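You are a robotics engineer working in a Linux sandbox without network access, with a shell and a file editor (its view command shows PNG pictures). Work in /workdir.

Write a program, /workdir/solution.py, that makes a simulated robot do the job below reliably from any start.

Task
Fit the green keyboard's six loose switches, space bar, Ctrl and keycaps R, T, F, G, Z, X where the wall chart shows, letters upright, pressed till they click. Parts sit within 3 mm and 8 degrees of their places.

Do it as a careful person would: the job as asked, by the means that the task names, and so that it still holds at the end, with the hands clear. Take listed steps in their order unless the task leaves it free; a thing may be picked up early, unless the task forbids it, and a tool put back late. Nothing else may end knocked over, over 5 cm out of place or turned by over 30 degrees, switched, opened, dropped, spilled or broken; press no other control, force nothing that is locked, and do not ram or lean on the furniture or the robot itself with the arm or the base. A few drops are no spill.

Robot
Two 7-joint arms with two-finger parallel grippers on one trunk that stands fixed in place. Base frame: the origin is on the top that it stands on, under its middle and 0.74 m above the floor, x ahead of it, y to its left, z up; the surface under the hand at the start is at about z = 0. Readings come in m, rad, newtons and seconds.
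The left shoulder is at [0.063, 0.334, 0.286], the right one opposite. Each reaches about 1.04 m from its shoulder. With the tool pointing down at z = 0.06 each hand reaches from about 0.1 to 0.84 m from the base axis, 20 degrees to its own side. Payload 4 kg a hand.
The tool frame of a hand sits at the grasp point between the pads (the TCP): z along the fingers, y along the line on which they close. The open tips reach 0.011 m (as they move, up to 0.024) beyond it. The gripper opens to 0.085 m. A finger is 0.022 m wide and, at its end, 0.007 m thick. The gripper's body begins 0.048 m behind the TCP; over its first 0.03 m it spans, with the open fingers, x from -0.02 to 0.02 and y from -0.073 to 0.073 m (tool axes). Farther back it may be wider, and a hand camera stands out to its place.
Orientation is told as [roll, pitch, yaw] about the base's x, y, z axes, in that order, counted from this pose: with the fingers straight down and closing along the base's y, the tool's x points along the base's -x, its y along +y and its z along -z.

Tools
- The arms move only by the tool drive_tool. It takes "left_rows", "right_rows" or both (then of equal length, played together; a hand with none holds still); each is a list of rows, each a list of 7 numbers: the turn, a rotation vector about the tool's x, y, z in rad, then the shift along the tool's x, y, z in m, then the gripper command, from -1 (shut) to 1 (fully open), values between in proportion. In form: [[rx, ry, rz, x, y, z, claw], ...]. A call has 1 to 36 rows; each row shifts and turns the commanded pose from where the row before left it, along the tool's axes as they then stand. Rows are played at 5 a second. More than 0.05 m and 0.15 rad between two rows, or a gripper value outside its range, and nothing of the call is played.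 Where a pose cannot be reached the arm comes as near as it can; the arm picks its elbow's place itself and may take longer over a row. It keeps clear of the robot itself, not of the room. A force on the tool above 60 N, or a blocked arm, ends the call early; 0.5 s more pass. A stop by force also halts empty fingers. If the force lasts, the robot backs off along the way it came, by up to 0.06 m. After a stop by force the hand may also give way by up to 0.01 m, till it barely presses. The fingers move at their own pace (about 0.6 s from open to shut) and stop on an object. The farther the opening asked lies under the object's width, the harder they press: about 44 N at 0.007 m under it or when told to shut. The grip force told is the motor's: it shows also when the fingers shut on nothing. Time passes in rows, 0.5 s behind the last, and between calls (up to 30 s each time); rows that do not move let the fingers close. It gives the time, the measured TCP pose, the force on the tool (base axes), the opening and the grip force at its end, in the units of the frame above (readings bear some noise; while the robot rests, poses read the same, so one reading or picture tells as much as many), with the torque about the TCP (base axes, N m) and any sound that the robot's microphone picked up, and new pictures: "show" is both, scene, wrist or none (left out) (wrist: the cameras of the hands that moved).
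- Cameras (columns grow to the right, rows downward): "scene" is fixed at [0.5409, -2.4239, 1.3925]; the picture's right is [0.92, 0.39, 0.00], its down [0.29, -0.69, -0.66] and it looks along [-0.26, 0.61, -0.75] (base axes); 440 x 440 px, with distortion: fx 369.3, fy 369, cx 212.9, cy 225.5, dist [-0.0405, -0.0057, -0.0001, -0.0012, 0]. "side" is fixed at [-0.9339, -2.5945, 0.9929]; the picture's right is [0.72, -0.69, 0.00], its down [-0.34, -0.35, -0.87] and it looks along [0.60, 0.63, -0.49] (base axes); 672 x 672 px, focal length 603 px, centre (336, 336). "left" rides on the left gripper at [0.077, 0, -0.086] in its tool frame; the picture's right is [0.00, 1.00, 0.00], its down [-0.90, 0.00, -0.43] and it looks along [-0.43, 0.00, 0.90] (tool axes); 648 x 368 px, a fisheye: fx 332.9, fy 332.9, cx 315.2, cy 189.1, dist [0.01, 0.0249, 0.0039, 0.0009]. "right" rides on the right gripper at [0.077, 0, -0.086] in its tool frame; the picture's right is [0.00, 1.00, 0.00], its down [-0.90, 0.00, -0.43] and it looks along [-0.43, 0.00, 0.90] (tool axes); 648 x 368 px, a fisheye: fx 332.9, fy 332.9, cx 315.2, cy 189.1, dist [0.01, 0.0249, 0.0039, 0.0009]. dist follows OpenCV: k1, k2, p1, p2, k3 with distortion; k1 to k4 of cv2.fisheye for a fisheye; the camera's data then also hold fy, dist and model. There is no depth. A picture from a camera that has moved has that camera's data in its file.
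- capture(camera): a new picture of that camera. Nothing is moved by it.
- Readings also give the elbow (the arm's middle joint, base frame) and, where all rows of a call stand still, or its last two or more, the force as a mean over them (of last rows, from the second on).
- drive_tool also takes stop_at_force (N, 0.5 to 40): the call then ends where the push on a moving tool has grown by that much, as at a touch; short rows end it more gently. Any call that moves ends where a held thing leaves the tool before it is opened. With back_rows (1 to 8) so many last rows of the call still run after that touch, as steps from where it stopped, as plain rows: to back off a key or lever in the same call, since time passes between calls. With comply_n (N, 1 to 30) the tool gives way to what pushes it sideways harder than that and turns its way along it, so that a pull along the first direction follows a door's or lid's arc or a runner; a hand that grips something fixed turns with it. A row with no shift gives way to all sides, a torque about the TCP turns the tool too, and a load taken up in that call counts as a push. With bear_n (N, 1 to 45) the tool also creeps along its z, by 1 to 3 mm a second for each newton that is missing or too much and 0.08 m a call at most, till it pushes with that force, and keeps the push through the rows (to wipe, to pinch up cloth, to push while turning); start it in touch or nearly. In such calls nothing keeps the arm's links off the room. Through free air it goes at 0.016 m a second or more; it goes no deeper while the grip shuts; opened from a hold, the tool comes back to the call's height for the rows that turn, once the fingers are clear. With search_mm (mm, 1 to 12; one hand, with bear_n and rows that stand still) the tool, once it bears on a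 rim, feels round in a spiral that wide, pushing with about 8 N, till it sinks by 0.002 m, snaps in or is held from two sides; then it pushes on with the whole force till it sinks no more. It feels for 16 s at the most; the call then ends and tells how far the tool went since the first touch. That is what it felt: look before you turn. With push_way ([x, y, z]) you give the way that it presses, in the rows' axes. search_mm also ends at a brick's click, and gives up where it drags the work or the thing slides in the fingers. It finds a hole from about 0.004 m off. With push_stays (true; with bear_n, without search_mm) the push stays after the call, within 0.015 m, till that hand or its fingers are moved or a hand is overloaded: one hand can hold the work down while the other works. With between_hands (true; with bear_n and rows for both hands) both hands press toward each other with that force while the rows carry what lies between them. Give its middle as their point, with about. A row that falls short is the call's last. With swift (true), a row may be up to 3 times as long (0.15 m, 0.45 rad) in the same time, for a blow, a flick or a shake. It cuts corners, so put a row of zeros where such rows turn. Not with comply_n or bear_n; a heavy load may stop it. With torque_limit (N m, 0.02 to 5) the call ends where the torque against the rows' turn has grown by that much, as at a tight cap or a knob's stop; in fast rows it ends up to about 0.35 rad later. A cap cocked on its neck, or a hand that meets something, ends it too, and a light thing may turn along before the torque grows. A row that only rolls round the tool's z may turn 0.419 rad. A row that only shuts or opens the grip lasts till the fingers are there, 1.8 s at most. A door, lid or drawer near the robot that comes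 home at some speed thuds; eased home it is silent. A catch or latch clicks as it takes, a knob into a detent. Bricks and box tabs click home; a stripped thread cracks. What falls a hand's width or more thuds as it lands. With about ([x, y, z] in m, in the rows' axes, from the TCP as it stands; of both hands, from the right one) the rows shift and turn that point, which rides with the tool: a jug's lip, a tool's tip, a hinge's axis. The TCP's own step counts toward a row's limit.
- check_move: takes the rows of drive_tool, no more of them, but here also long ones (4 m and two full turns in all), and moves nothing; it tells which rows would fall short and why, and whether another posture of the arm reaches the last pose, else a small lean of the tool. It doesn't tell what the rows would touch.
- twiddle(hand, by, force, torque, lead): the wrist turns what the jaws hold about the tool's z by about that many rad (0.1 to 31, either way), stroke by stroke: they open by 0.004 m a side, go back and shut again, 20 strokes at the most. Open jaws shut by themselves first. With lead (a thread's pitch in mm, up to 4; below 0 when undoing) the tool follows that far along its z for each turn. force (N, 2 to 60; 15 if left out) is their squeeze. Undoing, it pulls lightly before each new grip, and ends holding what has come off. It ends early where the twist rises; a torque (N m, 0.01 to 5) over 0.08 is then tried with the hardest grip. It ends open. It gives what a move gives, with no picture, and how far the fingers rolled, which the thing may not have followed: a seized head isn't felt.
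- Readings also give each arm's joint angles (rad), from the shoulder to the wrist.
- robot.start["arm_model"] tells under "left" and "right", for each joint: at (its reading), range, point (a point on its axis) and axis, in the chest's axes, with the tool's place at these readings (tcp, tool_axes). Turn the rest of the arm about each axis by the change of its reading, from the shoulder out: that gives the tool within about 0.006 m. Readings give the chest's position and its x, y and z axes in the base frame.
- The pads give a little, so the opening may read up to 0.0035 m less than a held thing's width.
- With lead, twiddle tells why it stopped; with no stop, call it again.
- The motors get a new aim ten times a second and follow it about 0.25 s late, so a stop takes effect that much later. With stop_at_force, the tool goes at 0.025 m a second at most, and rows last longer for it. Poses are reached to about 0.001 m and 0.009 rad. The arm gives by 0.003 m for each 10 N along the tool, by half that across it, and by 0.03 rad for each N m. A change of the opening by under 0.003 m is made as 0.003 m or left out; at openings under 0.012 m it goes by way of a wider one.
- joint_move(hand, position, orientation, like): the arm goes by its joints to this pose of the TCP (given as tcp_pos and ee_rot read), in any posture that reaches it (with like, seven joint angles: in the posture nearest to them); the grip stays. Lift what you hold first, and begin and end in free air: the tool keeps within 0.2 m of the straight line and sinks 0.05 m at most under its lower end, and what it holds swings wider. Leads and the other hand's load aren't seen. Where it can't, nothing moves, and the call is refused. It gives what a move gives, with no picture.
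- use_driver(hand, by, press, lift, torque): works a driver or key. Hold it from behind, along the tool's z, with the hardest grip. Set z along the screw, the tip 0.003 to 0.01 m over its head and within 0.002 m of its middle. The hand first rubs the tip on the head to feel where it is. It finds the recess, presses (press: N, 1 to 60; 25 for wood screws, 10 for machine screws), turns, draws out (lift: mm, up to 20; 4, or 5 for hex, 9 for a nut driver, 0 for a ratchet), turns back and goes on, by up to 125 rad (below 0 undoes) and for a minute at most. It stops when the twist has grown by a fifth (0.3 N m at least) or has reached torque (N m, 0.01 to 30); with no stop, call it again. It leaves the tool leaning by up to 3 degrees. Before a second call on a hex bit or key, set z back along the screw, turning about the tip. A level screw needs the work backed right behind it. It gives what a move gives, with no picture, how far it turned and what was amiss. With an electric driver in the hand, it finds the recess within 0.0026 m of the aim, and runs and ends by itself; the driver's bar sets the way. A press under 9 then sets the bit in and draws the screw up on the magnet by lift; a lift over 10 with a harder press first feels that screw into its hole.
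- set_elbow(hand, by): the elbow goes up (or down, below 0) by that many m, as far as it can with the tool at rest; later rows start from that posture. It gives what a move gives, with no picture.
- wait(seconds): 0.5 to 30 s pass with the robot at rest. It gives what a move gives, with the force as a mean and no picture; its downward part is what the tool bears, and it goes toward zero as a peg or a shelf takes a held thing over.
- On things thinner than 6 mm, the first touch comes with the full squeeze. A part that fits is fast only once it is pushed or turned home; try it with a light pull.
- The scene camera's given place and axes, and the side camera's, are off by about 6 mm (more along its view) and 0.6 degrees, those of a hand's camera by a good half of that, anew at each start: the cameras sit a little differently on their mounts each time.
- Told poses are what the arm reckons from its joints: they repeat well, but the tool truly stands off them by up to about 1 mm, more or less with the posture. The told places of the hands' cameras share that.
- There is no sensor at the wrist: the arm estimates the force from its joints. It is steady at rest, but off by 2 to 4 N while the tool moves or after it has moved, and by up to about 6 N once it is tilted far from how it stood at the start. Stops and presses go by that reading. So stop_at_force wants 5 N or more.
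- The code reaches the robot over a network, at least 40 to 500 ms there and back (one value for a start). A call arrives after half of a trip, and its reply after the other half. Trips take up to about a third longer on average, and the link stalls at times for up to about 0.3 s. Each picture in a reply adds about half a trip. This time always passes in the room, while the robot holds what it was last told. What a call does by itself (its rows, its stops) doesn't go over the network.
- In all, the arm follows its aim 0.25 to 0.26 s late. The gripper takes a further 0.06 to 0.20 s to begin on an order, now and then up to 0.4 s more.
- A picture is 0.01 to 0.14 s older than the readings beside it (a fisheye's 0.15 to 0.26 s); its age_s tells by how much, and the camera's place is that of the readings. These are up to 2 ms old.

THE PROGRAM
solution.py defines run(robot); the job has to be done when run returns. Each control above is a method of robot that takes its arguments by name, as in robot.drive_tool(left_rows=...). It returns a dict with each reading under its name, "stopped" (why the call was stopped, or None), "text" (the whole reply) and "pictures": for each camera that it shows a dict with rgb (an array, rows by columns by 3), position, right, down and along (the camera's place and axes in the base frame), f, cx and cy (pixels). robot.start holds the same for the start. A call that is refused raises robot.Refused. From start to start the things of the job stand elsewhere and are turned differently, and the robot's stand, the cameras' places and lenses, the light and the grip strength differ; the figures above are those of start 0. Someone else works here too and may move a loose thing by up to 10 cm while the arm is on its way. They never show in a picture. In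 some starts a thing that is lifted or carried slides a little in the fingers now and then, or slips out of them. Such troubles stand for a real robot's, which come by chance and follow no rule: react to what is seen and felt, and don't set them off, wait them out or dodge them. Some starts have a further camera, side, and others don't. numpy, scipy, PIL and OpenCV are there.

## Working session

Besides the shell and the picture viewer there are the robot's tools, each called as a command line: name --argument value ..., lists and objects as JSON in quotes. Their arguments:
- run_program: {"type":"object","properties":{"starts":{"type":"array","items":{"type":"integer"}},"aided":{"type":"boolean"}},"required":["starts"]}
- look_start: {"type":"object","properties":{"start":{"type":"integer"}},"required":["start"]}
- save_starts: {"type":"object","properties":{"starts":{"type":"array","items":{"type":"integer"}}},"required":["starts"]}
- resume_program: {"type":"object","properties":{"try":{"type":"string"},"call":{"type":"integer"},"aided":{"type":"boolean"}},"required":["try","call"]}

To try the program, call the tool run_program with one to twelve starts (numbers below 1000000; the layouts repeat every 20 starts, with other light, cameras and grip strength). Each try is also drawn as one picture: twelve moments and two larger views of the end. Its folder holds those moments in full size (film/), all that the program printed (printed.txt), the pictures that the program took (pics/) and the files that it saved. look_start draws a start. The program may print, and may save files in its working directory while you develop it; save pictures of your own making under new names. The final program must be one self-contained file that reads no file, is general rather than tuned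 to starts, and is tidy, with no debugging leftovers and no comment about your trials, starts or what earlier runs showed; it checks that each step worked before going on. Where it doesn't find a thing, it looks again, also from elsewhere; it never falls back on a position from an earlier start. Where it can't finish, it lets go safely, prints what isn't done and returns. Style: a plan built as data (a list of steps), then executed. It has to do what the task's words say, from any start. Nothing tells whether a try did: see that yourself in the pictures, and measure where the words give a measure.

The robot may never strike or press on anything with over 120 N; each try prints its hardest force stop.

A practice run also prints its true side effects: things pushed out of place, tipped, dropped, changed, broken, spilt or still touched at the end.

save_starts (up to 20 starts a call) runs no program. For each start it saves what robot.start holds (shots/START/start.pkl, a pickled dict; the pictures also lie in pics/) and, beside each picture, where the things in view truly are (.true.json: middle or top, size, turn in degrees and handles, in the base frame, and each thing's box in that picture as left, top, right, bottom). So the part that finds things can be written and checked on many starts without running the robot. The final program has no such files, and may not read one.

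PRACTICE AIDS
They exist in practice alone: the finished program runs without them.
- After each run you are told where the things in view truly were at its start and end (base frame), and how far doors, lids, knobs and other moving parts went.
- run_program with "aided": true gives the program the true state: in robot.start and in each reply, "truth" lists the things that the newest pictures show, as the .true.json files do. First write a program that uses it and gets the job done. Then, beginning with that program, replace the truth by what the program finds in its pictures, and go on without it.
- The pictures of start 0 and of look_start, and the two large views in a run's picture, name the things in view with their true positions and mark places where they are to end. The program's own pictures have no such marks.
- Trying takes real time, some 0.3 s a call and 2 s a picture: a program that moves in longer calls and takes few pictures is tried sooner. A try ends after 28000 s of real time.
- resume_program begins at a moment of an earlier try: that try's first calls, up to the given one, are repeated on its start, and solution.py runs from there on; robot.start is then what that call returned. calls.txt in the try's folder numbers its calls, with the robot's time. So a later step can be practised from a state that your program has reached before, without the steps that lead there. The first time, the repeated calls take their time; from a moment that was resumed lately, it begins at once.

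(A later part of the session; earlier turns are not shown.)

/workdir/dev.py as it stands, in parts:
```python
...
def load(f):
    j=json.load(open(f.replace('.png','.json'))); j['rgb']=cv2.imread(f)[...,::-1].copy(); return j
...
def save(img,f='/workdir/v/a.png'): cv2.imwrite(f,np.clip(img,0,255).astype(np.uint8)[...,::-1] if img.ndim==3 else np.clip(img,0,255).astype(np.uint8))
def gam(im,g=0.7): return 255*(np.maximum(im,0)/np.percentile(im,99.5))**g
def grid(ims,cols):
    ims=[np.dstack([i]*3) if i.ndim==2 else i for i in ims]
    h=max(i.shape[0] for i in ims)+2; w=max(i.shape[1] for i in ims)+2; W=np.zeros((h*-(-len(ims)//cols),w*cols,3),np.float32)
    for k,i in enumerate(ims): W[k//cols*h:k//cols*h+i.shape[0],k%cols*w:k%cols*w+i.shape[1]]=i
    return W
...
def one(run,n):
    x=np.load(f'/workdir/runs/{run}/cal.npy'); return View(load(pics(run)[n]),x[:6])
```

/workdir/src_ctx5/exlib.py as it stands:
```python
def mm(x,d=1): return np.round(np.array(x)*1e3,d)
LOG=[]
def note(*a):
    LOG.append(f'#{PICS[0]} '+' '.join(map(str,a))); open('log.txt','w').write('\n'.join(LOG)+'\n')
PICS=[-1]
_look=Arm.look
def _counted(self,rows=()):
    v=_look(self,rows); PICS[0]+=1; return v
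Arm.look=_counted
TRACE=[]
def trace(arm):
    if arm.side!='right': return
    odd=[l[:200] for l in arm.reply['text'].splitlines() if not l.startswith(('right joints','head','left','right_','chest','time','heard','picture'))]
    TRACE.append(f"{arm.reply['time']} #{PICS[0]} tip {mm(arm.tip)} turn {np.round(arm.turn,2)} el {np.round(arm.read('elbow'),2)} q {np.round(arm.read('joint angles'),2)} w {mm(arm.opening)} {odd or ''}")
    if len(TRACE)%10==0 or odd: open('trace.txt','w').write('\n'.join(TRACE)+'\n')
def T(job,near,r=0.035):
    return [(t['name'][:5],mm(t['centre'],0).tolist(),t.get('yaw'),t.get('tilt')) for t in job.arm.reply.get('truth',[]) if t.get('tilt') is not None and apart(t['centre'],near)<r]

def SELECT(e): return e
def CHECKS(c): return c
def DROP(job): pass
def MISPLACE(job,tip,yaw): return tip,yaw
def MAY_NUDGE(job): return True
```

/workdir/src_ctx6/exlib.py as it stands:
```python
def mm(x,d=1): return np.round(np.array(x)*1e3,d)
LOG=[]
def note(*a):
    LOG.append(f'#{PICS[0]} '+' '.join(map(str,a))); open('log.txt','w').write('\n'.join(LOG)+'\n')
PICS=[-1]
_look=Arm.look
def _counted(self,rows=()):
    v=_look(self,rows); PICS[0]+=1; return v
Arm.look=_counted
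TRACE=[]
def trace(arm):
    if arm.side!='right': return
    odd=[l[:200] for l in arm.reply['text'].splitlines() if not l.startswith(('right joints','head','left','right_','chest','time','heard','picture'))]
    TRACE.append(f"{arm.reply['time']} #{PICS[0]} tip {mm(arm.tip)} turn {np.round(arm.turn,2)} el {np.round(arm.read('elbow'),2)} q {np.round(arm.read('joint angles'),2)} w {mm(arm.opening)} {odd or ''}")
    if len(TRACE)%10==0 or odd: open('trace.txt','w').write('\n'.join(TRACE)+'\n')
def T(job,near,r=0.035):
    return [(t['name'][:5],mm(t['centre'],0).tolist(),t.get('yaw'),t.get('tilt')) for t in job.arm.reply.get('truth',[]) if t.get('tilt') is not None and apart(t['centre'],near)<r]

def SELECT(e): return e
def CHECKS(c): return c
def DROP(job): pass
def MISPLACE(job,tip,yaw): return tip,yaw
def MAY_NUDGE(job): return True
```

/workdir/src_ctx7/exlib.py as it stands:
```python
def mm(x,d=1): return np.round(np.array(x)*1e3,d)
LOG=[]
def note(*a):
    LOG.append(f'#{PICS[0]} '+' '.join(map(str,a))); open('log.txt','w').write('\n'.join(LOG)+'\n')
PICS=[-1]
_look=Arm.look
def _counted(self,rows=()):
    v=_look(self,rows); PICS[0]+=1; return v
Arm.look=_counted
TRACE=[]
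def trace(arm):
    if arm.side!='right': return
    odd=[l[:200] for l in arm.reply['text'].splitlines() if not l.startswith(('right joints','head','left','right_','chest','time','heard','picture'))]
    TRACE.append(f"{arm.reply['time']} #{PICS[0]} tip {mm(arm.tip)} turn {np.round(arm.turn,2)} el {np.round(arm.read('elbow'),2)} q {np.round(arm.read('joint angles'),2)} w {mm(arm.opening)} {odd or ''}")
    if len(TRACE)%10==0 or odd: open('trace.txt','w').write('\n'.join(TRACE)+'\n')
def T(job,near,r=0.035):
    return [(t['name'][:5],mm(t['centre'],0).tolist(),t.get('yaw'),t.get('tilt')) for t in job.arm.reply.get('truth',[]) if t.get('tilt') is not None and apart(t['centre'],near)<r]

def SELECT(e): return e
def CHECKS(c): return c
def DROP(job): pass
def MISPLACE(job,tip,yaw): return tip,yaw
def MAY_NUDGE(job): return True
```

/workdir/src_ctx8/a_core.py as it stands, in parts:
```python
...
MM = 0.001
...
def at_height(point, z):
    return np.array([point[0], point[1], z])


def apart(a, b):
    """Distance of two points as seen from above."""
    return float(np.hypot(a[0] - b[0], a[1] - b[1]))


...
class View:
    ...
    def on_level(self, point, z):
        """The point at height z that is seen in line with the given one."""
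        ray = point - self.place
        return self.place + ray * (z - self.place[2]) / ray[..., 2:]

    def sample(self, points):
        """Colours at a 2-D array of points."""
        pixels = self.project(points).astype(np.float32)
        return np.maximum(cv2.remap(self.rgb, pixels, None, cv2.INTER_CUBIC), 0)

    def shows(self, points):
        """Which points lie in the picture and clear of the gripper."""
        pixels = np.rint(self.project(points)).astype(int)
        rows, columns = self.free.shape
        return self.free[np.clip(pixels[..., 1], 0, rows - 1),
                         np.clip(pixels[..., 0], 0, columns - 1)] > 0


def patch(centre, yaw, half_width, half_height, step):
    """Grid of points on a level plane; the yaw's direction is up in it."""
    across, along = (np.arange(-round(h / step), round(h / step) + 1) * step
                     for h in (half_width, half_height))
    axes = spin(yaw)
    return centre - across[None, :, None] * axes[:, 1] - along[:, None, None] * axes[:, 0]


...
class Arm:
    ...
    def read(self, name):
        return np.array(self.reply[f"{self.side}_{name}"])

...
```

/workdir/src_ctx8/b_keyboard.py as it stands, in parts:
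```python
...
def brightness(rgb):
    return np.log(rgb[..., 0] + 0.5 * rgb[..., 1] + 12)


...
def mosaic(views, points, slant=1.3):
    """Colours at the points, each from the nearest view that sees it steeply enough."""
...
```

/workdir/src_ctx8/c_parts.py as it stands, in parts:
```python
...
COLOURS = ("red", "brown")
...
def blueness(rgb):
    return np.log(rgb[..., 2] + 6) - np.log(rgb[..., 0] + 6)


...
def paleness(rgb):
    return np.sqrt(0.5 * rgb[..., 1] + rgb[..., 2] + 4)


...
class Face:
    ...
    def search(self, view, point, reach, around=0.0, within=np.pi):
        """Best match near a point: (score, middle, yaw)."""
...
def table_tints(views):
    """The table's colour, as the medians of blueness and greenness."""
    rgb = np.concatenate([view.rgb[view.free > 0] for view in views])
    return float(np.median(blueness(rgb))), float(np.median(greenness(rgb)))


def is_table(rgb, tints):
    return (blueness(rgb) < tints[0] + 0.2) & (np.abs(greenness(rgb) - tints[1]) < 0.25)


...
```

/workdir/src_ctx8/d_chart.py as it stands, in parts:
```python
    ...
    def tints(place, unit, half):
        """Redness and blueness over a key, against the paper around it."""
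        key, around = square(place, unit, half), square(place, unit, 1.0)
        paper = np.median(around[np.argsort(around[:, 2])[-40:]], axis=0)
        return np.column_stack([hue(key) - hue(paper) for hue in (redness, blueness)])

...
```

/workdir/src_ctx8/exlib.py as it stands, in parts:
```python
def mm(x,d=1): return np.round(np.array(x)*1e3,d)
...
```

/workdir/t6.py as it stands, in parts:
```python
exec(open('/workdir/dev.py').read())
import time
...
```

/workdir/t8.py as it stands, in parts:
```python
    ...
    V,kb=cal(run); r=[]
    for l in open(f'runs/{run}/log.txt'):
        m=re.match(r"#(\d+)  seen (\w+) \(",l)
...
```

```bash
cd /workdir && cat > seq.py <<'E'
import sys,glob,re
for r in sorted(glob.glob(f'runs/{sys.argv[1]}_*')):
    out=[];cur=None
    for l in open(r+'/log.txt'):
        n=l.split()[0]
        if ' == ' in l:
            p=l.split(); 
            if p[4]=='0': out.append(f"\n {r[-3:]} {p[2]}/{p[3]}:")
            else: out.append(f"|t{p[4]}")
        elif 'DROPPED' in l: out.append('DROP')
        elif ' salvage ' in l:
            m=re.search(r'salvage \[\s*(\S+)\s+(\S+)\s+([\d.]+)\s*\].*\] (\[.*\])$',l.strip())
            top=[float(x) for x in m.groups()[:3]]; t=eval(m.group(4))
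            t=sorted(t,key=lambda e:(e[1][0]-top[0])**2+(e[1][1]-top[1])**2)
            d=t and round(((t[0][1][0]-top[0])**2+(t[0][1][1]-top[1])**2)**.5)
            out.append(f"S{n}(z{top[2]:.0f} "+(f"{t[0][0][:3]} d{d} z{t[0][1][2]:.0f} {t[0][3]}°" if t else 'none')+")")
        elif 'upright?' in l:
            m=re.search(r'upright\? \[(.*?)\] (None|\(.*?\)) (\[.*\])$',l.strip()); top=[float(x) for x in m.group(1).split()]; t=eval(m.group(3))
            t=sorted(t,key=lambda e:(e[1][0]-top[0])**2+(e[1][1]-top[1])**2)
            out.append((f"{t[0][3]}" if t else '?')+('' if m.group(2)=='None' else '='+m.group(2).replace("'","").replace(' ','')))
        elif 'TROUBLE' in l and 'dropped' not in l:
            k=[w for w,s in (('LEFT','held thing'),('NOTHING','on nothing'),('NOROOM','cannot get down'),('NOSTAND','stand upright'),('NOCLOSE','did not close'),('MISSING','no loose')) if s in l]
            out.append(k[0] if k else 'T:'+l.split('TROUBLE')[1][:30].strip())
        elif ' tray ' in l: out.append('TRAY')
        elif 'RESULT' in l: out.append('FAILED' if 'FAILED' in l else 'ok')
    print(' '.join(out),end='')
E
python seq.py 028
```

```text
 143 R/R: DROP |t1 0=(R,0.95) ok 
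 143 red/0: DROP |t1 0 S#50(z10 red d13 z10 0°) NOROOM |t2 S#58(z26 none) NOTHING |t3 S#82(z12 red d2 z8 141°) 141 141 141 141 106=(brown,0.55) S#90(z34 key d11 z28 0°) ? 90 ? 90 ? 90 ? 90 NOSTAND |t4 0 S#108(z10 key d1 z5 0°) 0 90 90 0 90 0 90 0 NOSTAND FAILED
 144 R/R: DROP |t1 180=(R,0.85) S#29(z9 let d1 z5 180°) ?=(R,0.86) 90 0=(R,0.93) ok 
 144 red/0: DROP |t1 S#50(z21 red d1 z20 173°) 180 106 0=(red,0.81) ok 
 144 T/T: DROP |t1 90 S#85(z16 let d3 z8 90°) 90 180=(T,0.97) 90 0=(T,0.96) ok
 145 R/R: DROP |t1 90 TRAY S#27(z15 let d3 z8 90°) LEFT |t2 60 S#37(z21 let d3 z15 60°) NOTHING |t3 S#60(z32 key d7 z28 0°) LEFT |t4 S#83(z15 none) NOTHING FAILED 
 145 red/0: NOCLOSE |t1 0=(red,0.9) DROP |t2 0=(red,0.85) LEFT |t3 S#118(z26 red d2 z21 75°) 106 0=(red,0.82) ok 
 145 T/T: LEFT |t1 0=(T,0.95) DROP |t2 90 S#164(z16 let d1 z8 90°) 90 0=(T,0.96) ok 
 145 Ctrl/Ctrl: DROP |t1 S#182(z32 con d1 z26 15°) 0=(Ctrl,0.86) ok
 146 R/R: DROP |t1 S#26(z32 let d2 z26 35°) 0=(R,0.94) ok 
 146 red/0: DROP |t1 0=(red,0.94) ok 
 146 T/T: DROP |t1 0 S#158(z30 stu d28 z17 0°) NOTHING |t2 ? S#267(z12 none) NOROOM |t3 S#374(z34 stu d27 z17 0°) LEFT |t4 ? S#383(z20 none) LEFT FAILED
 152 R/R: DROP |t1 0=(R,0.94) ok 
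 152 red/0: DROP |t1 154 S#42(z18 red d10 z13 154°) NOTHING |t2 180 S#66(z14 red d5 z13 180°) NOROOM |t3 S#88(z24 red d14 z10 0°) NOTHING |t4 0 S#112(z28 bro d20 z10 0°) NOTHING FAILED 
 152 T/T: DROP |t1 0=(T,0.96) ok 
 152 Ctrl/Ctrl: DROP |t1 S#141(z24 con d3 z19 0°) 0=(Ctrl,0.91) ok 
 152 red/-: DROP |t1 180 S#158(z16 red d4 z13 180°) 141 141 141 180 141 141 141 141 NOSTAND |t2 106 S#190(z14 red d0 z8 106°) 106 0=(red,0.81) T:the switch does not sink into FAILED
 153 R/R: DROP |t1 0 S#33(z22 let d18 z9 0°) NOTHING |t2 90 S#41(z21 let d2 z12 90°) 90 180=(R,0.86) 90 0=(R,0.94) ok 
 153 red/-: DROP |t1 141 S#62(z15 red d2 z8 141°) 141 LEFT |t2 NOCLOSE |t3 S#96(z16 red d7 z10 0°) 141 106 106 0=(red,0.85) ok 
 153 T/T: DROP |t1 90 S#118(z16 let d3 z8 90°) 90 180=(T,0.97) 90 0=(T,0.97) ok
 154 R/R: DROP |t1 0=(R,0.93) ok 
 154 red/-: DROP |t1 S#42(z32 red d3 z26 0°) 0=(red,0.81) LEFT |t2 106 S#55(z15 red d1 z8 106°) 106 0=(red,0.8) LEFT |t3 S#69(z12 red d11 z6 0°) NOROOM |t4 0 S#77(z12 red d11 z6 0°) NOROOM FAILED 
 154 G/G: DROP |t1 0 S#103(z12 let d3 z5 0°) 0=(G,0.92) ok 
 154 Ctrl/Ctrl: DROP |t1 0 S#120(z12 red d11 z6 0°) 0=(red,0.81) 0=(Ctrl,0.85) ok 
 154 red/Back: DROP |t1 0 S#151(z33 key d4 z28 0°) 0 90 180 90 90 90 90 90 NOSTAND FAILED
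 155 R/R: T:the fingers find no room arou |t1 DROP |t2 S#34(z30 let d1 z26 36°) LEFT |t3 S#102(z9 let d2 z5 180°) ?=(R,0.84) 90 0=(R,0.94) ok 
 155 red/=: DROP |t1 180 S#136(z10 red d1 z9 180°) 180 141 141 106 0=(red,0.78) ok 
 155 T/T: LEFT |t1 0=(T,0.95) DROP |t2 S#170(z36 let d2 z28 92°) 90 180=(T,0.96) 90 0=(T,0.96) ok
 156 R/R: DROP |t1 90 S#26(z15 let d1 z8 90°) 90 0=(R,0.94) ok 
 156 red/-: DROP |t1 141 S#44(z14 red d2 z8 141°) 141 141 141 106 0=(red,0.81) ok 
 156 T/T: DROP |t1 0=(T,0.96) ok 
 156 Space/Space: DROP |t1 0=(Space,0.75) ok 
 156 brown/Home: DROP |t1 0=(brown,0.89) ok 
 156 F/F: DROP |t1 S#113(z42 let d1 z37 0°) 0=(F,0.95) ok 
 156 brown/O: DROP |t1 141 S#130(z12 bro d4 z8 141°) 141 0=(brown,0.83) ok
 157 R/R: DROP |t1 S#25(z33 let d2 z29 0°) 0=(R,0.94) ok 
 157 red/0: DROP |t1 106 S#42(z18 red d2 z12 106°) 106 0=(red,0.8) ok 
 157 T/T: DROP |t1 180=(T,0.97) T:T did not click home [294.5 1 |t2 T:T did not click home [294.4 1 |t3 S#79(z34 let d3 z26 143°) 90 0=(T,0.96) ok 
 157 Ctrl/Ctrl: DROP |t1 ok 
 157 red/-: DROP |t1 141 S#100(z20 red d2 z12 141°) NOROOM |t2 141 S#122(z18 red d1 z12 141°) NOTHING |t3 S#146(z33 key d2 z28 0°) 0 LEFT |t4 0 S#157(z33 key d6 z28 0°) NOTHING FAILED 
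 157 Z/Z: DROP |t1 0 S#169(z10 let d2 z5 0°) NOTHING |t2 0 S#179(z10 let d2 z5 0°) 0=(Z,0.95) ok 
 157 brown/O: DROP |t1 S#207(z20 bro d1 z18 159°) 180 106 0=(brown,0.8) ok
 158 R/R: TRAY S#14(z14 let d1 z9 0°) NOROOM |t1 0=(R,0.94) S#20(z14 let d1 z9 0°) NOROOM |t2 0=(R,0.94) S#38(z14 let d1 z9 0°) NOROOM |t3 S#55(z26 none) NOTHING |t4 S#81(z14 let d1 z9 0°) NOROOM FAILED 
 158 red/=: DROP |t1 S#91(z33 red d4 z26 0°) 0=(red,0.86) ok 
 158 F/F: DROP |t1 0=(F,0.95) ok 
 158 Space/Space: DROP |t1 S#129(z32 spa d1 z26 16°) 0=(Space,0.58) T:Space did not click home [236 |t2 ok 
 158 red/Back: DROP |t1 148 S#162(z16 red d3 z9 148°) NOROOM |t2 ok 
 158 G/G: DROP |t1 S#203(z30 let d2 z25 0°) 0=(G,0.93) LEFT |t2 ok 
 158 brown/Home: DROP |t1 4=(brown,0.88) S#223(z15 bro d1 z10 4°) NOROOM |t2 4=(brown,0.87) S#232(z15 bro d1 z10 4°) NOROOM |t3 S#253(z16 bro d6 z10 4°) NOROOM |t4 0 S#274(z33 key d6 z28 0°) 0 90 90 0 90 90 0 90 NOSTAND FAILED
 159 R/R: DROP |t1 0=(R,0.93) T:the fingers find no room arou |t2 T:the fingers find no room arou |t3 ok 
 159 red/-: DROP |t1 154 S#56(z18 red d5 z13 154°) NOTHING |t2 ? TRAY S#67(z20 none) NOTHING |t3 S#91(z15 red d5 z12 141°) 141 141 141 141 141 LEFT |t4 0 S#120(z33 key d9 z28 0°) LEFT FAILED 
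 159 F/F: DROP |t1 S#135(z39 let d2 z28 91°) 90 0=(F,0.96) ok
```

```bash
cd /workdir && cat dev.py; ls runs/028_start152 runs/028_start152/pics | head -20
```

```text
import sys,glob,json,cv2,numpy as np,importlib
np.set_printoptions(precision=2,suppress=True,linewidth=160)
for f in sorted(glob.glob('/workdir/src/[a-h]_*.py')): exec(compile(open(f).read(),f,'exec'))
exec(open("/workdir/src/exlib.py").read())
def note(*a): print(*a)
def load(f):
    j=json.load(open(f.replace('.png','.json'))); j['rgb']=cv2.imread(f)[...,::-1].copy(); return j
def pics(run): return [f for f in sorted(glob.glob(f'/workdir/runs/{run}/pics/*_right.png'),key=lambda f:int(f.split('/')[-1].split('_')[0])) if '/000_' not in f]
def views(run,err=np.zeros(6)): return [View(load(f),err) for f in pics(run)]
def save(img,f='/workdir/v/a.png'): cv2.imwrite(f,np.clip(img,0,255).astype(np.uint8)[...,::-1] if img.ndim==3 else np.clip(img,0,255).astype(np.uint8))
def gam(im,g=0.7): return 255*(np.maximum(im,0)/np.percentile(im,99.5))**g
def grid(ims,cols):
    ims=[np.dstack([i]*3) if i.ndim==2 else i for i in ims]
    h=max(i.shape[0] for i in ims)+2; w=max(i.shape[1] for i in ims)+2; W=np.zeros((h*-(-len(ims)//cols),w*cols,3),np.float32)
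    for k,i in enumerate(ims): W[k//cols*h:k//cols*h+i.shape[0],k%cols*w:k%cols*w+i.shape[1]]=i
    return W
def truth(layout):
    T={}
    for f in glob.glob(f'/workdir/shots/{layout%20}/pics/*.true.json'):
        for t in json.load(open(f))['things']: T[(t['name'],tuple(t['centre']))]=t
    return list(T.values())
def cal(run):
    V=views(run); kb=Keyboard()
    x=np.load(f'/workdir/runs/{run}/cal.npy'); kb.centre,kb.yaw=x[6:9],x[9]
    return [v.correct(x[:6]) for v in V],kb
def inhand(v,half=0.016,step=0.0001): return v.sample(patch(v.tip+0.003*UP,v.yaw,half,half,step))
def one(run,n):
    x=np.load(f'/workdir/runs/{run}/cal.npy'); return View(load(pics(run)[n]),x[:6])
runs/028_start152:
cal.npy
calls.txt
film
film.png
log.txt
pics
printed.txt
scans.pkl
solution.py
trace.txt

runs/028_start152/pics:
000_left.json
000_left.png
000_right.json
000_right.png
000_scene.json
000_scene.png
000_side.json
```

```bash
cd /workdir && cat > look1.py <<'E'
exec(open('/workdir/dev.py').read())
import re
ims=[]
for a in sys.argv[1:]:
    s,n=a.split(':'); run=s if '_' in s else '028_start'+s; n=int(n)
    l=[l for l in open(f'runs/{run}/log.txt') if l.startswith(f'#{n} ') and ' salvage ' in l][0]
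    m=re.search(r'salvage \[(.*?)\] (\S+) \[(.*?)\] \[(.*?)\] (\[.*\])$',l.strip())
    top=np.array(m.group(1).split(),float)*MM; tip=np.array(m.group(4).split(),float)*MM; t=eval(m.group(5))
    print(a,l.strip()[:230])
    v=one(run,n); P=patch(at_height(top,0.014),0,0.04,0.04,0.00022); im=gam(v.sample(P)).clip(0,255).astype(np.uint8).copy()
    def px(p):
        q=v.on_level(np.array(p,float),0.014); return (int((P[0,0,1]-q[1])/0.00022),int((P[0,0,0]-q[0])/0.00022))
    cv2.circle(im,px(top),4,(255,255,0),-1)
    for e in t: cv2.circle(im,px(np.array(e[1])*MM),3,(0,255,255),-1)
    cv2.putText(im,a,(4,14),0,0.5,(255,255,255),1)
    ims.append(im)
save(grid(ims,4))
E
python look1.py 152:42 152:66 157:100 157:122 159:56 154:69 158:223 146:158 158:162 145:27 145:37 153:33
```

```text
152:42 #42  salvage [345.4  31.7  18. ] 1.57 [10.5 10.7] [345.4  31.7  13.2] [('red k', [355.0, 30.0, 13.0], -86.0, 154), ('red k', [373.0, 26.0, 10.0], -93.0, 0)]
152:66 #66  salvage [342.4  32.7  13.5] 1.57 [ 9.5 10. ] [342.4  32.7  13.2] [('red k', [347.0, 31.0, 13.0], -89.0, 180), ('red k', [373.0, 26.0, 10.0], -92.0, 0)]
157:100 #100  salvage [398.   58.8  19.5] 1.57 [ 9. 10.] [398.   58.8  19.2] [('red k', [396.0, 59.0, 12.0], 35.0, 141), ('red k', [419.0, 61.0, 10.0], -60.0, 0)]
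157:122 #122  salvage [396.5  58.8  18. ] 1.57 [9.  9.5] [396.5  58.8  15.2] [('red k', [396.0, 59.0, 12.0], 35.0, 141), ('red k', [419.0, 61.0, 10.0], -60.0, 0)]
159:56 #56  salvage [341.9  16.9  18. ] 2.94 [9.4 9.5] [341.9  16.9  15.2] [('red k', [347.0, 16.0, 13.0], -99.0, 154), ('red k', [329.0, -7.0, 10.0], -96.0, 0), ('brown', [360.0, 31.0, 10.0], -78.0, 0), ('brown', [361.0, -5.0, 10.0], -8
154:69 #69  salvage [347.9 -79.6  12. ] 3.14 [ 9. 10.] [350.9 -79.6  15.2] [('red k', [359.0, -82.0, 6.0], -161.0, 0)]
158:223 #223  salvage [419.5 100.4  14.8] 0.25 [6.4 6.4] [419.5 100.4  19.2] [('brown', [408.0, 113.0, 10.0], -76.0, 0), ('brown', [420.0, 100.0, 10.0], -76.0, 4)]
146:158 #158  salvage [231.  283.7  30. ] 3.14 [ 6.5 10.7] [231.  283.7   1.2] [('stubb', [245.0, 260.0, 17.0], -55.0, 0)]
158:162 #162  salvage [343.2  82.7  16.5] 3.14 [ 6.  10.7] [343.2  82.7  20.8] [('red k', [345.0, 80.0, 9.0], -93.0, 148)]
145:27 #27  salvage [288.7 104.   15. ] 3.14 [ 9.  10.7] [291.7 104.    1.2] [('lette', [291.0, 103.0, 8.0], 124.0, 90)]
145:37 #37  salvage [393.1 -93.2  21. ] 2.53 [ 6.9 10. ] [393.1 -93.2  19.2] [('brown', [379.0, -85.0, 10.0], -68.0, 0), ('lette', [394.0, -96.0, 15.0], -161.0, 60)]
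153:33 #33  salvage [435.7 240.5  22.5] 0.14 [ 6.  10.7] [435.7 240.5  19.2] [('lette', [418.0, 242.0, 9.0], -81.0, 0), ('lette', [423.0, 208.0, 9.0], -66.0, 0)]
```

View /workdir/v/a.png

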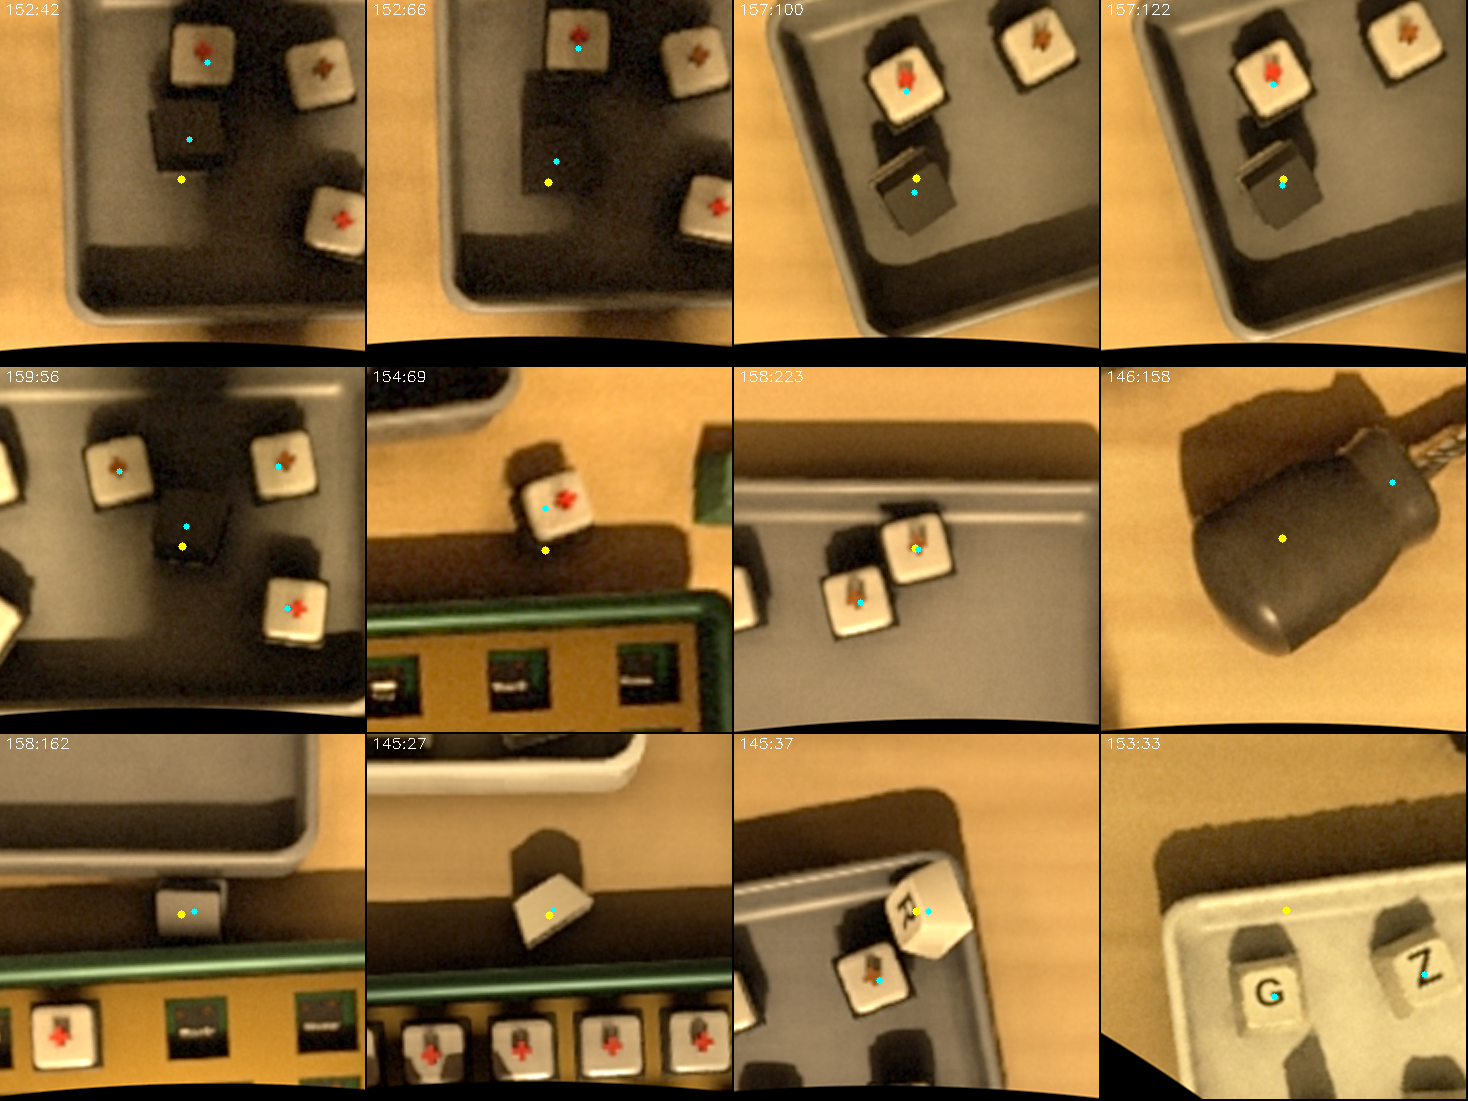

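```bash
cd /workdir && sed -n 60,300p src/c_parts.py
```

```text
def blueness(rgb):
    return np.log(rgb[..., 2] + 6) - np.log(rgb[..., 0] + 6)


def greenness(rgb):
    return -redness(rgb)


def paleness(rgb):
    return np.sqrt(0.5 * rgb[..., 1] + rgb[..., 2] + 4)


def unit_rows(rows):
    rows = rows - rows.mean(-1, keepdims=True)
    return rows / (np.linalg.norm(rows, axis=-1, keepdims=True) + 1e-9)


class Face:
    """The pattern on a part's top, to be matched at any place and turn."""

    STEP = 0.4 * MM
    YAWS = np.radians(np.arange(-180, 180, 6))

    def __init__(self, kind):
        size = 201                           # the drawing has ten pixels to the mm
        drawing = np.zeros((size, size), np.float32)
        if kind in LEGENDS:
            for stroke in LEGENDS[kind]:
                cv2.polylines(drawing, [np.int32(np.rint(np.array(stroke) * [10, -10])) + 100], False, 1, 11)
            drawing *= 1 if kind == "Ctrl" else -1
            self.radius = 6.8 * MM if kind == "Ctrl" else 6 * MM
        else:
            drawing[36:165, 36:165] = 1
            cv2.circle(drawing, (100, 100), 20, 0.4, -1)
            self.radius = 9 * MM
        drawing = cv2.GaussianBlur(drawing, (0, 0), 4)
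        grid = patch(np.zeros(3), 0, self.radius, self.radius, self.STEP)
        self.disc = np.linalg.norm(grid, axis=-1) <= self.radius
        self.points = grid[self.disc]

        def look(yaw):
            own = self.points @ spin(yaw)
            return ndimage.map_coordinates(drawing, 100 - own[:, :2].T / (0.1 * MM), order=1)

        self.upright = unit_rows(look(0))
        self.turned = unit_rows(np.array([look(yaw) for yaw in self.YAWS])).astype(np.float32)

    def search(self, view, point, reach, around=0.0, within=np.pi):
        """Best match near a point: (score, middle, yaw)."""
        grid = patch(point, 0, self.radius + reach, self.radius + reach, self.STEP)
        windows = np.lib.stride_tricks.sliding_window_view(paleness(view.sample(grid)), self.disc.shape)
        allowed = np.abs(wrap(self.YAWS - around)) <= within
        scores = unit_rows(windows[:, :, self.disc]) @ self.turned[allowed].T
        row, column, turn = np.unravel_index(scores.argmax(), scores.shape)
        half = len(self.disc) // 2
        return float(scores.max()), grid[row + half, column + half], self.YAWS[allowed][turn]

    def polish(self, view, point, yaw):
        def misfit(x):
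            points = point + [x[0] * MM, x[1] * MM, 0] + self.points @ spin(yaw + 0.2 * x[2]).T
            return unit_rows(paleness(view.sample(points[None]))[0].astype(float)) - self.upright

        def slopes(x):
            return np.column_stack([(misfit(x + d) - misfit(x - d)) / 0.3 for d in 0.15 * np.eye(3)])

        fit = least_squares(misfit, np.zeros(3), slopes, bounds=(-1, 1), max_nfev=8)
        return 1 - fit.cost, point + [fit.x[0] * MM, fit.x[1] * MM, 0], yaw + 0.2 * fit.x[2]


FACES = {kind: Face(kind) for kind in (*LEGENDS, "switch")}


def stem_tint(view, top):
    """How much redder the mark on a pale top is than the top, and how much darker in red."""
    around = np.median(view.sample(patch(top, 0, 5 * MM, 5 * MM, 0.5 * MM)), axis=(0, 1))
    mark = view.sample(patch(top + 2.5 * MM * UP, 0, 2.4 * MM, 2.4 * MM, 0.3 * MM)).reshape(-1, 3)
    change = np.log(mark + 4) - np.log(around + 4)
    tint = change[:, 0] - change[:, 1]
    reddest = tint >= np.percentile(tint, 80)
    return float(tint[reddest].mean()), float(-change[reddest, 0].mean())


def identify(view, point, faces, reach=3 * MM, around=0.0, within=np.pi):
    """The part whose top matches best near a point."""
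    found = {face: FACES[face].search(view, point, reach, around, within) for face in faces}
    kind = max(found, key=lambda face: found[face][0])
    score, top, yaw = FACES[kind].polish(view, *found[kind][1:])
    if kind == "switch":
        tint, darkening = stem_tint(view, top)
        kind = "red" if tint - darkening > 0.35 else "brown"
        score *= tint > 0.25 and -0.4 < darkening / tint < 2.6
    return Part(kind, top, float(yaw), float(score))


def fit_outline(view, part, feature, reaches, sides=(0, 1, 2, 3)):
    """Fit a part's pose to its silhouette; its score becomes the share of edge that agrees."""
    shape = SHAPES[part.kind]
    upper, outward = outline(*shape.top, 9)
    lower = outline(*shape.foot, 9)[0] - shape.depth * UP
    chosen = np.isin(np.arange(len(upper)) // 9, sides)
    top, yaw, score = part.top, part.yaw, 0.0
    for reach in reaches:
        eye = (view.place - top) @ spin(yaw)
        out = [((ring - eye) * outward).sum(1) / (eye[2] - ring[:, 2]) for ring in (upper, lower)]
        ring = np.where((out[0] > out[1])[:, None], upper, lower)
        points, normals = ring @ spin(yaw).T + top, outward @ spin(yaw).T
        offsets, rise = find_edges(view, points, -normals, reach, feature)
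        good = chosen & (rise > 0.15 * rise[chosen].max())
        good &= view.shows(points) | (part.kind != "tray")
        if good.sum() < 6:
            return Part(part.kind, top, yaw, 0.0)
        (dx, dy, turn, _), misfit = rigid_step(ring[good], outward[good], -offsets[good], 0.2 * MM)
        top, yaw = top + spin(yaw) @ [dx, dy, 0], yaw + turn
        score = np.sum(np.abs(misfit) < 0.6 * MM) / chosen.sum()
    return Part(part.kind, top, yaw, float(score))


def table_patch(view, z, step):
    """What a view shows of a level plane around it: points, colours, where seen."""
    height = view.place[2] - z
    middle = at_height(view.place + 0.4 * height * view.axes[:, 2], z)
    points = patch(middle, 0, 1.1 * height, 1.1 * height, step)
    return (points, *mosaic([view], points, 1.2))


def table_tints(views):
    """The table's colour, as the medians of blueness and greenness."""
    rgb = np.concatenate([view.rgb[view.free > 0] for view in views])
    return float(np.median(blueness(rgb))), float(np.median(greenness(rgb)))


def is_table(rgb, tints):
    return (blueness(rgb) < tints[0] + 0.2) & (np.abs(greenness(rgb) - tints[1]) < 0.25)


def outlines(mask, points):
    """The least rectangle around each blob of a mask: middle, yaw (across it), width and length."""
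    for contour in cv2.findContours(mask, cv2.RETR_EXTERNAL, cv2.CHAIN_APPROX_NONE)[0]:
        middle, size, angle = cv2.minAreaRect(np.float32(points[contour[:, 0, 1], contour[:, 0, 0], :2] / MM))
        yaw = np.radians(angle) + (np.pi / 2 if size[0] > size[1] else 0)
        yield np.multiply(middle, MM), yaw, min(size) * MM, max(size) * MM


def spot_small_parts(view, z, wanted, tints):
    """Switches and letter keycaps (pale tops with a dark mark) at the wanted points of a plane."""
    step = 0.7 * MM
    points, rgb, seen = table_patch(view, z, step)
    light = np.log(0.5 * rgb[..., 1] + rgb[..., 2] + 10)
    ring = np.hypot(*np.mgrid[-8:9, -8:9]) * step
    ring = ((ring > 4.2 * MM) & (ring < 5.6 * MM)).astype(np.float32)
    ring /= ring.sum()
    mark = cv2.filter2D(light, -1, ring) - cv2.GaussianBlur(light, (0, 0), 2 * MM / step)
    pale = cv2.filter2D(blueness(rgb), -1, ring) - tints[0]
    inside = cv2.erode(seen.astype(np.uint8), np.ones((17, 17), np.uint8)) > 0
    peaks = inside & (mark == ndimage.maximum_filter(mark, 11)) & (mark > 0.17) & (pale > 0.2) & (pale < 0.9)
    parts = []
    for point in filter(wanted, points[peaks]):
        part = identify(view, point, LETTERS, 2.4 * MM)
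        if part.score < LETTER_SCORE:
            part = identify(view, point, ["switch"])
        if is_sure(part):
            parts.append(part)
    return parts


def spot_green_parts(view, z, keyboard, tints):
    """The space bar and the Ctrl keycap, by their colour and size."""
    step = 0.7 * MM
    points, rgb, seen = table_patch(view, z - 3 * MM, step)
    green = cv2.GaussianBlur(greenness(rgb), (0, 0), 1.5) > tints[1] + 0.3
    green &= seen & np.any(np.abs(keyboard.to_own(points)[..., :2]) > RIM_OUTER + 4 * MM, -1)
    green = cv2.morphologyEx(green.astype(np.uint8), cv2.MORPH_CLOSE, np.ones((5, 5), np.uint8))
    green = cv2.morphologyEx(green, cv2.MORPH_OPEN, np.ones((5, 5), np.uint8))
    parts = []
    for middle, yaw, width, length in outlines(green, points):
        top = at_height(middle, z)
        if 11 < width / MM < 28 and 104 < length / MM < 130:
            parts.append(fit_outline(view, Part("Space", top, yaw), greenness, (4 * MM, 2 * MM, 1.5 * MM)))
        elif 11 < width / MM < 28 and 16 < length / MM < 32:
            parts.append(identify(view, top, ["Ctrl"], 4 * MM))
    return [part for part in parts if is_sure(part)]


def find_tray(view, point):
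    """The tray that a point lies in, by its rim against the table; None if there is none."""
    step, shape = 1.0 * MM, SHAPES["tray"]
    half = np.array(shape.top)
    beyond = (np.abs(patch(np.zeros(3), 0, half[1] + 4 * MM, half[0] + 4 * MM, step)[..., :2]) - half).max(-1)
    ring = np.float32(np.where(np.abs(beyond) < 3.5 * MM, -np.sign(beyond.round(6)), 0))
    best = (-np.inf,)
    for yaw in np.radians(np.arange(-90, 90, 3)):
        points = patch(at_height(point, shape.height), yaw, 2 * half[1], 2 * half[0], step)
        rgb, seen = mosaic([view], points)
        image = contrast(blueness(rgb), seen, 5, 0.12)
        _, score, _, (column, row) = cv2.minMaxLoc(cv2.matchTemplate(image, ring, cv2.TM_CCORR))
        if score > best[0]:
            best = (score, points[row + len(ring) // 2, column + ring.shape[1] // 2], yaw)
    tray = fit_outline(view, Part("tray", *best[1:]), blueness, (2.5 * MM, 1.5 * MM))
    rim, outward = (values @ spin(tray.yaw).T for values in outline(*half, 15))
    inside, outside = (tray.top + rim + side * 2.5 * MM * outward for side in (-1, 1))
    seen = view.shows(inside) & view.shows(outside)
    inside, outside = (blueness(view.sample(points[None]))[0][seen] for points in (inside, outside))
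    return tray if seen.mean() > 0.5 and np.mean(inside > outside + 0.08) > 0.96 - 0.22 * seen.mean() else None


def bare_spots(views, points, radius, tints):
    """Those points of a level grid that have nothing but the table within a radius."""
    rgb, seen = mosaic(views, points)
    bare = seen & is_table(cv2.GaussianBlur(rgb, (0, 0), 1), tints)
    room = cv2.distanceTransform(np.pad(np.uint8(bare), 1), cv2.DIST_L2, 5)[1:-1, 1:-1]
    return points[room * apart(points[0, 0], points[0, 1]) > radius]


def lump_on_table(view, point, tints):
    """The thing on the bare table that is nearest to a point: its outline, and the way to its pale side."""
    points = patch(at_height(point, 6 * MM), 0, 65 * MM, 65 * MM, 0.5 * MM)
    rgb, seen = mosaic([view], points)
    rgb = cv2.GaussianBlur(rgb, (0, 0), 1.5)
    dark = brightness(rgb) < np.median(brightness(rgb[seen])) - 0.8
    odd = seen & (~is_table(rgb, tints) | dark & (blueness(rgb) > tints[0]))
    odd = cv2.morphologyEx(np.uint8(odd), cv2.MORPH_CLOSE, np.ones((7, 7), np.uint8))
    odd = cv2.morphologyEx(odd, cv2.MORPH_OPEN, np.ones((5, 5), np.uint8))
    lumps = [lump for lump in outlines(odd, points) if lump[2] > 7 * MM and apart(lump[0], point) < 0.04]
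    if not lumps:
        raise Trouble("the part is not on the table where it was put")
    middle, yaw, width, length = min(lumps, key=lambda lump: apart(lump[0], point))
    inside = (odd > 0) & (np.linalg.norm(points[..., :2] - middle, axis=-1) < length)
    pale = paleness(rgb[inside])
    way = (pale - pale.mean()) @ points[inside]
    return at_height(middle, 6 * MM), yaw, length - width, np.arctan2(way[1], way[0])


def shows_bevel(view, part):
    """Whether a keycap's face has its sloping sides around it; the underside bears the legend too, but is flat."""
    ring, outward = outline(*SHAPES[part.kind].top, 5)
    inner, outer = (brightness(view.sample(((ring + out * outward) @ spin(part.yaw).T + part.top).reshape(4, 5, 3)))
                    for out in (-0.9 * MM, 0.7 * MM))
    return np.abs((outer - inner).mean(1)).max() > 0.14
```

```bash
cd /workdir && cat > rolls.py <<'E'
exec(open('/workdir/dev.py').read())
import re,pickle
S=[]
for r in sorted(glob.glob('runs/028_*')):
    L=open(r+'/log.txt').read().splitlines(); kind=None
    for i,l in enumerate(L):
        if ' == ' in l: kind=l.split()[2]
        if '  lump [' in l and kind in COLOURS:
            n=int(l.split()[0][1:]); m=re.search(r'lump \[(.*?)\] (\S+) (\S+) (\S+)',l); mid=np.array(m.group(1).split(),float)*MM
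            u=[x for x in L[i:i+3] if 'upright?' in x][0]; t=eval(re.search(r'(\[\(.*\)\]|\[\])$',u).group(1))
            t=[e for e in t if 'key' not in e[0] and apart(np.array(e[1])*MM,mid)<0.008]
            if t and t[0][3]>0: S.append((r[5:],n,mid,float(m.group(2)),float(m.group(4)),t[0][2],t[0][3]))
pickle.dump(S,open('v/rolls.pkl','wb'))
ims=[]
for run,n,mid,yaw,pale,tyaw,tilt in S:
    v=one(run,n); P=patch(at_height(mid,0.008),0,0.02,0.02,0.00025); im=gam(v.sample(P),0.6).clip(0,255).astype(np.uint8).copy()
    for a,c in ((pale,(0,255,0)),):
        cv2.line(im,(int(80-60*np.sin(a)),int(80-60*np.cos(a))),(int(80-78*np.sin(a)),int(80-78*np.cos(a))),c,2)
    cv2.putText(im,f'{run[-3:]}:{n} {tilt} y{tyaw:.0f}',(2,12),0,0.4,(0,0,255),1); ims.append(im)
save(grid(ims,9)); print(len(ims))
E
python rolls.py
```

```text
39
```

View /workdir/v/a.png

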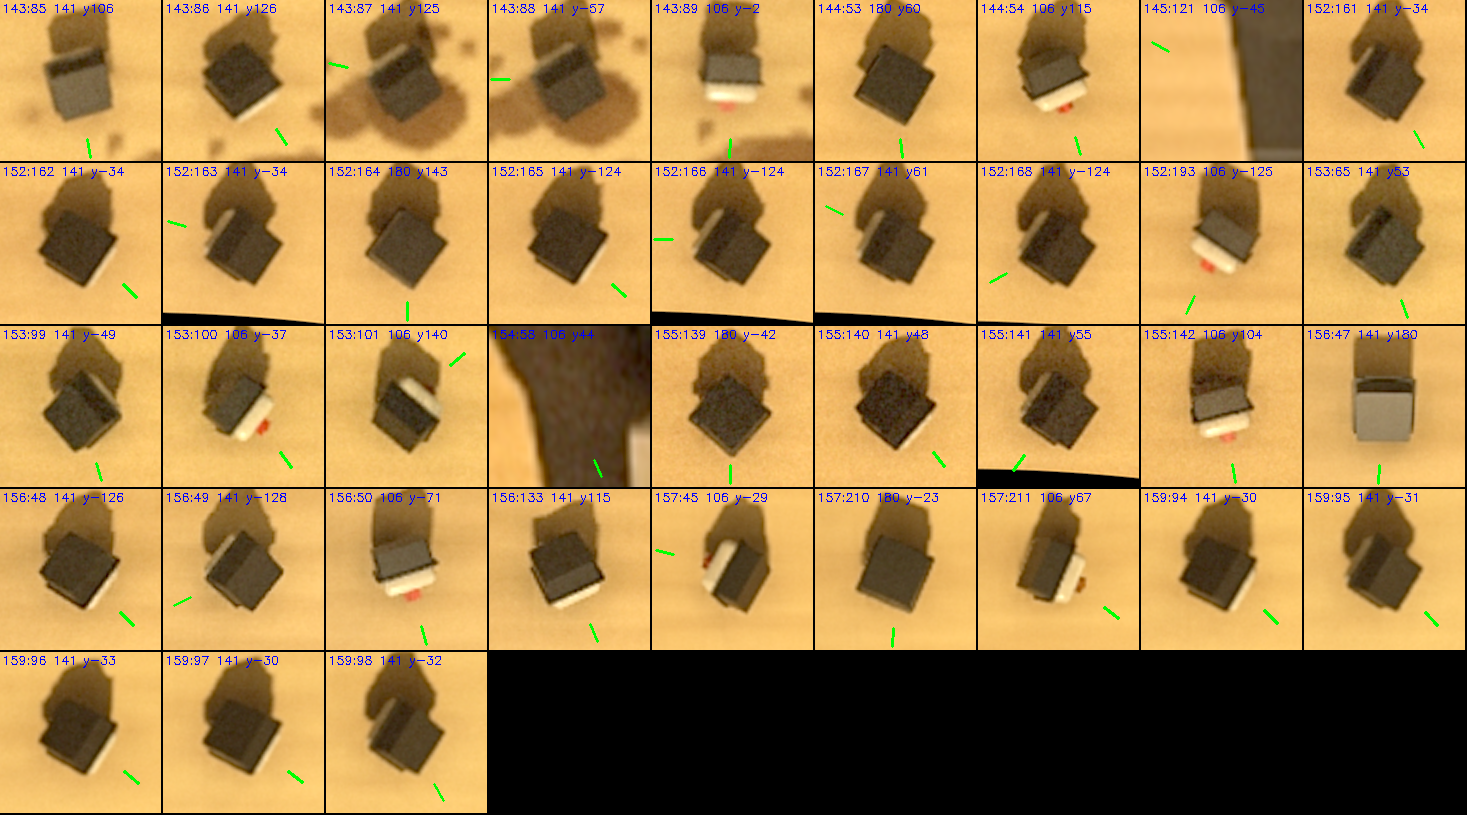

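```bash
cd /workdir && cat > rolls2.py <<'E'
exec(open('/workdir/dev.py').read())
import pickle
S=pickle.load(open('v/rolls.pkl','rb')); TI={}
for run,n,mid,yaw,pale,tyaw,tilt in S:
    if run not in TI: TI[run]=table_tints([one(run,k) for k in (1,2,3,4)])
    view=one(run,n); tints=TI[run]
    if not view.shows(mid): continue
    points = patch(at_height(mid, 6 * MM), 0, 65 * MM, 65 * MM, 0.5 * MM)
    rgb, seen = mosaic([view], points)
    rgb = cv2.GaussianBlur(rgb, (0, 0), 1.5)
    dark = brightness(rgb) < np.median(brightness(rgb[seen])) - 0.8
    odd = seen & (~is_table(rgb, tints) | dark & (blueness(rgb) > tints[0]))
    odd = cv2.morphologyEx(np.uint8(odd), cv2.MORPH_CLOSE, np.ones((7, 7), np.uint8))
    odd = cv2.morphologyEx(odd, cv2.MORPH_OPEN, np.ones((5, 5), np.uint8))
    inside = (odd > 0) & (np.linalg.norm(points[..., :2] - mid[:2], axis=-1) < 0.018)
    pale = paleness(rgb[inside]); way = (pale - pale.mean()) @ points[inside]/pale.sum()
    print(run[-3:],n,tilt,mm(np.linalg.norm(way),2), round(float(np.mean(pale>1.35*np.median(pale))),2))
E
python rolls2.py | sort -k3,3n -k4,4n | awk '{printf "%s:%s %s d=%s s=%s | ", $1,$2,$3,$4,$5; if(NR%4==0) print ""}'; echo; grep -h " seen \(red\|brown\) (" runs/02[58]_*/log.txt | sed 's/.*, //; s/)//' | sort -n | head -8 | tr '\n' ' '
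```

```text
143:89 106 d=1.01 s=0.35 | 153:101 106 d=1.03 s=0.28 | 156:50 106 d=1.06 s=0.33 | 157:45 106 d=1.08 s=0.33 | 
152:193 106 d=1.1 s=0.34 | 157:211 106 d=1.27 s=0.34 | 153:100 106 d=1.29 s=0.34 | 144:54 106 d=1.31 s=0.33 | 
155:142 106 d=1.53 s=0.27 | 143:88 141 d=0.06 s=0.02 | 152:168 141 d=0.07 s=0.08 | 156:49 141 d=0.07 s=0.06 | 
153:99 141 d=0.08 s=0.05 | 143:87 141 d=0.11 s=0.06 | 152:166 141 d=0.11 s=0.09 | 152:167 141 d=0.12 s=0.08 | 
155:141 141 d=0.12 s=0.07 | 159:98 141 d=0.13 s=0.02 | 152:161 141 d=0.14 s=0.02 | 152:163 141 d=0.15 s=0.08 | 
159:95 141 d=0.18 s=0.01 | 153:65 141 d=0.3 s=0.0 | 143:85 141 d=0.48 s=0.0 | 156:47 141 d=0.77 s=0.0 | 
156:48 141 d=0.96 s=0.14 | 152:162 141 d=1.0 s=0.14 | 152:165 141 d=1.0 s=0.12 | 155:140 141 d=1.03 s=0.14 | 
159:97 141 d=1.19 s=0.14 | 159:94 141 d=1.3 s=0.15 | 159:96 141 d=1.34 s=0.14 | 143:86 141 d=1.35 s=0.17 | 
156:133 141 d=1.51 s=0.17 | 144:53 180 d=0.16 s=0.03 | 155:139 180 d=0.26 s=0.04 | 157:210 180 d=0.29 s=0.02 | 
152:164 180 d=0.32 s=0.02 | 
0.79 0.8 0.8 0.8 0.81 0.82 0.82 0.82 
```

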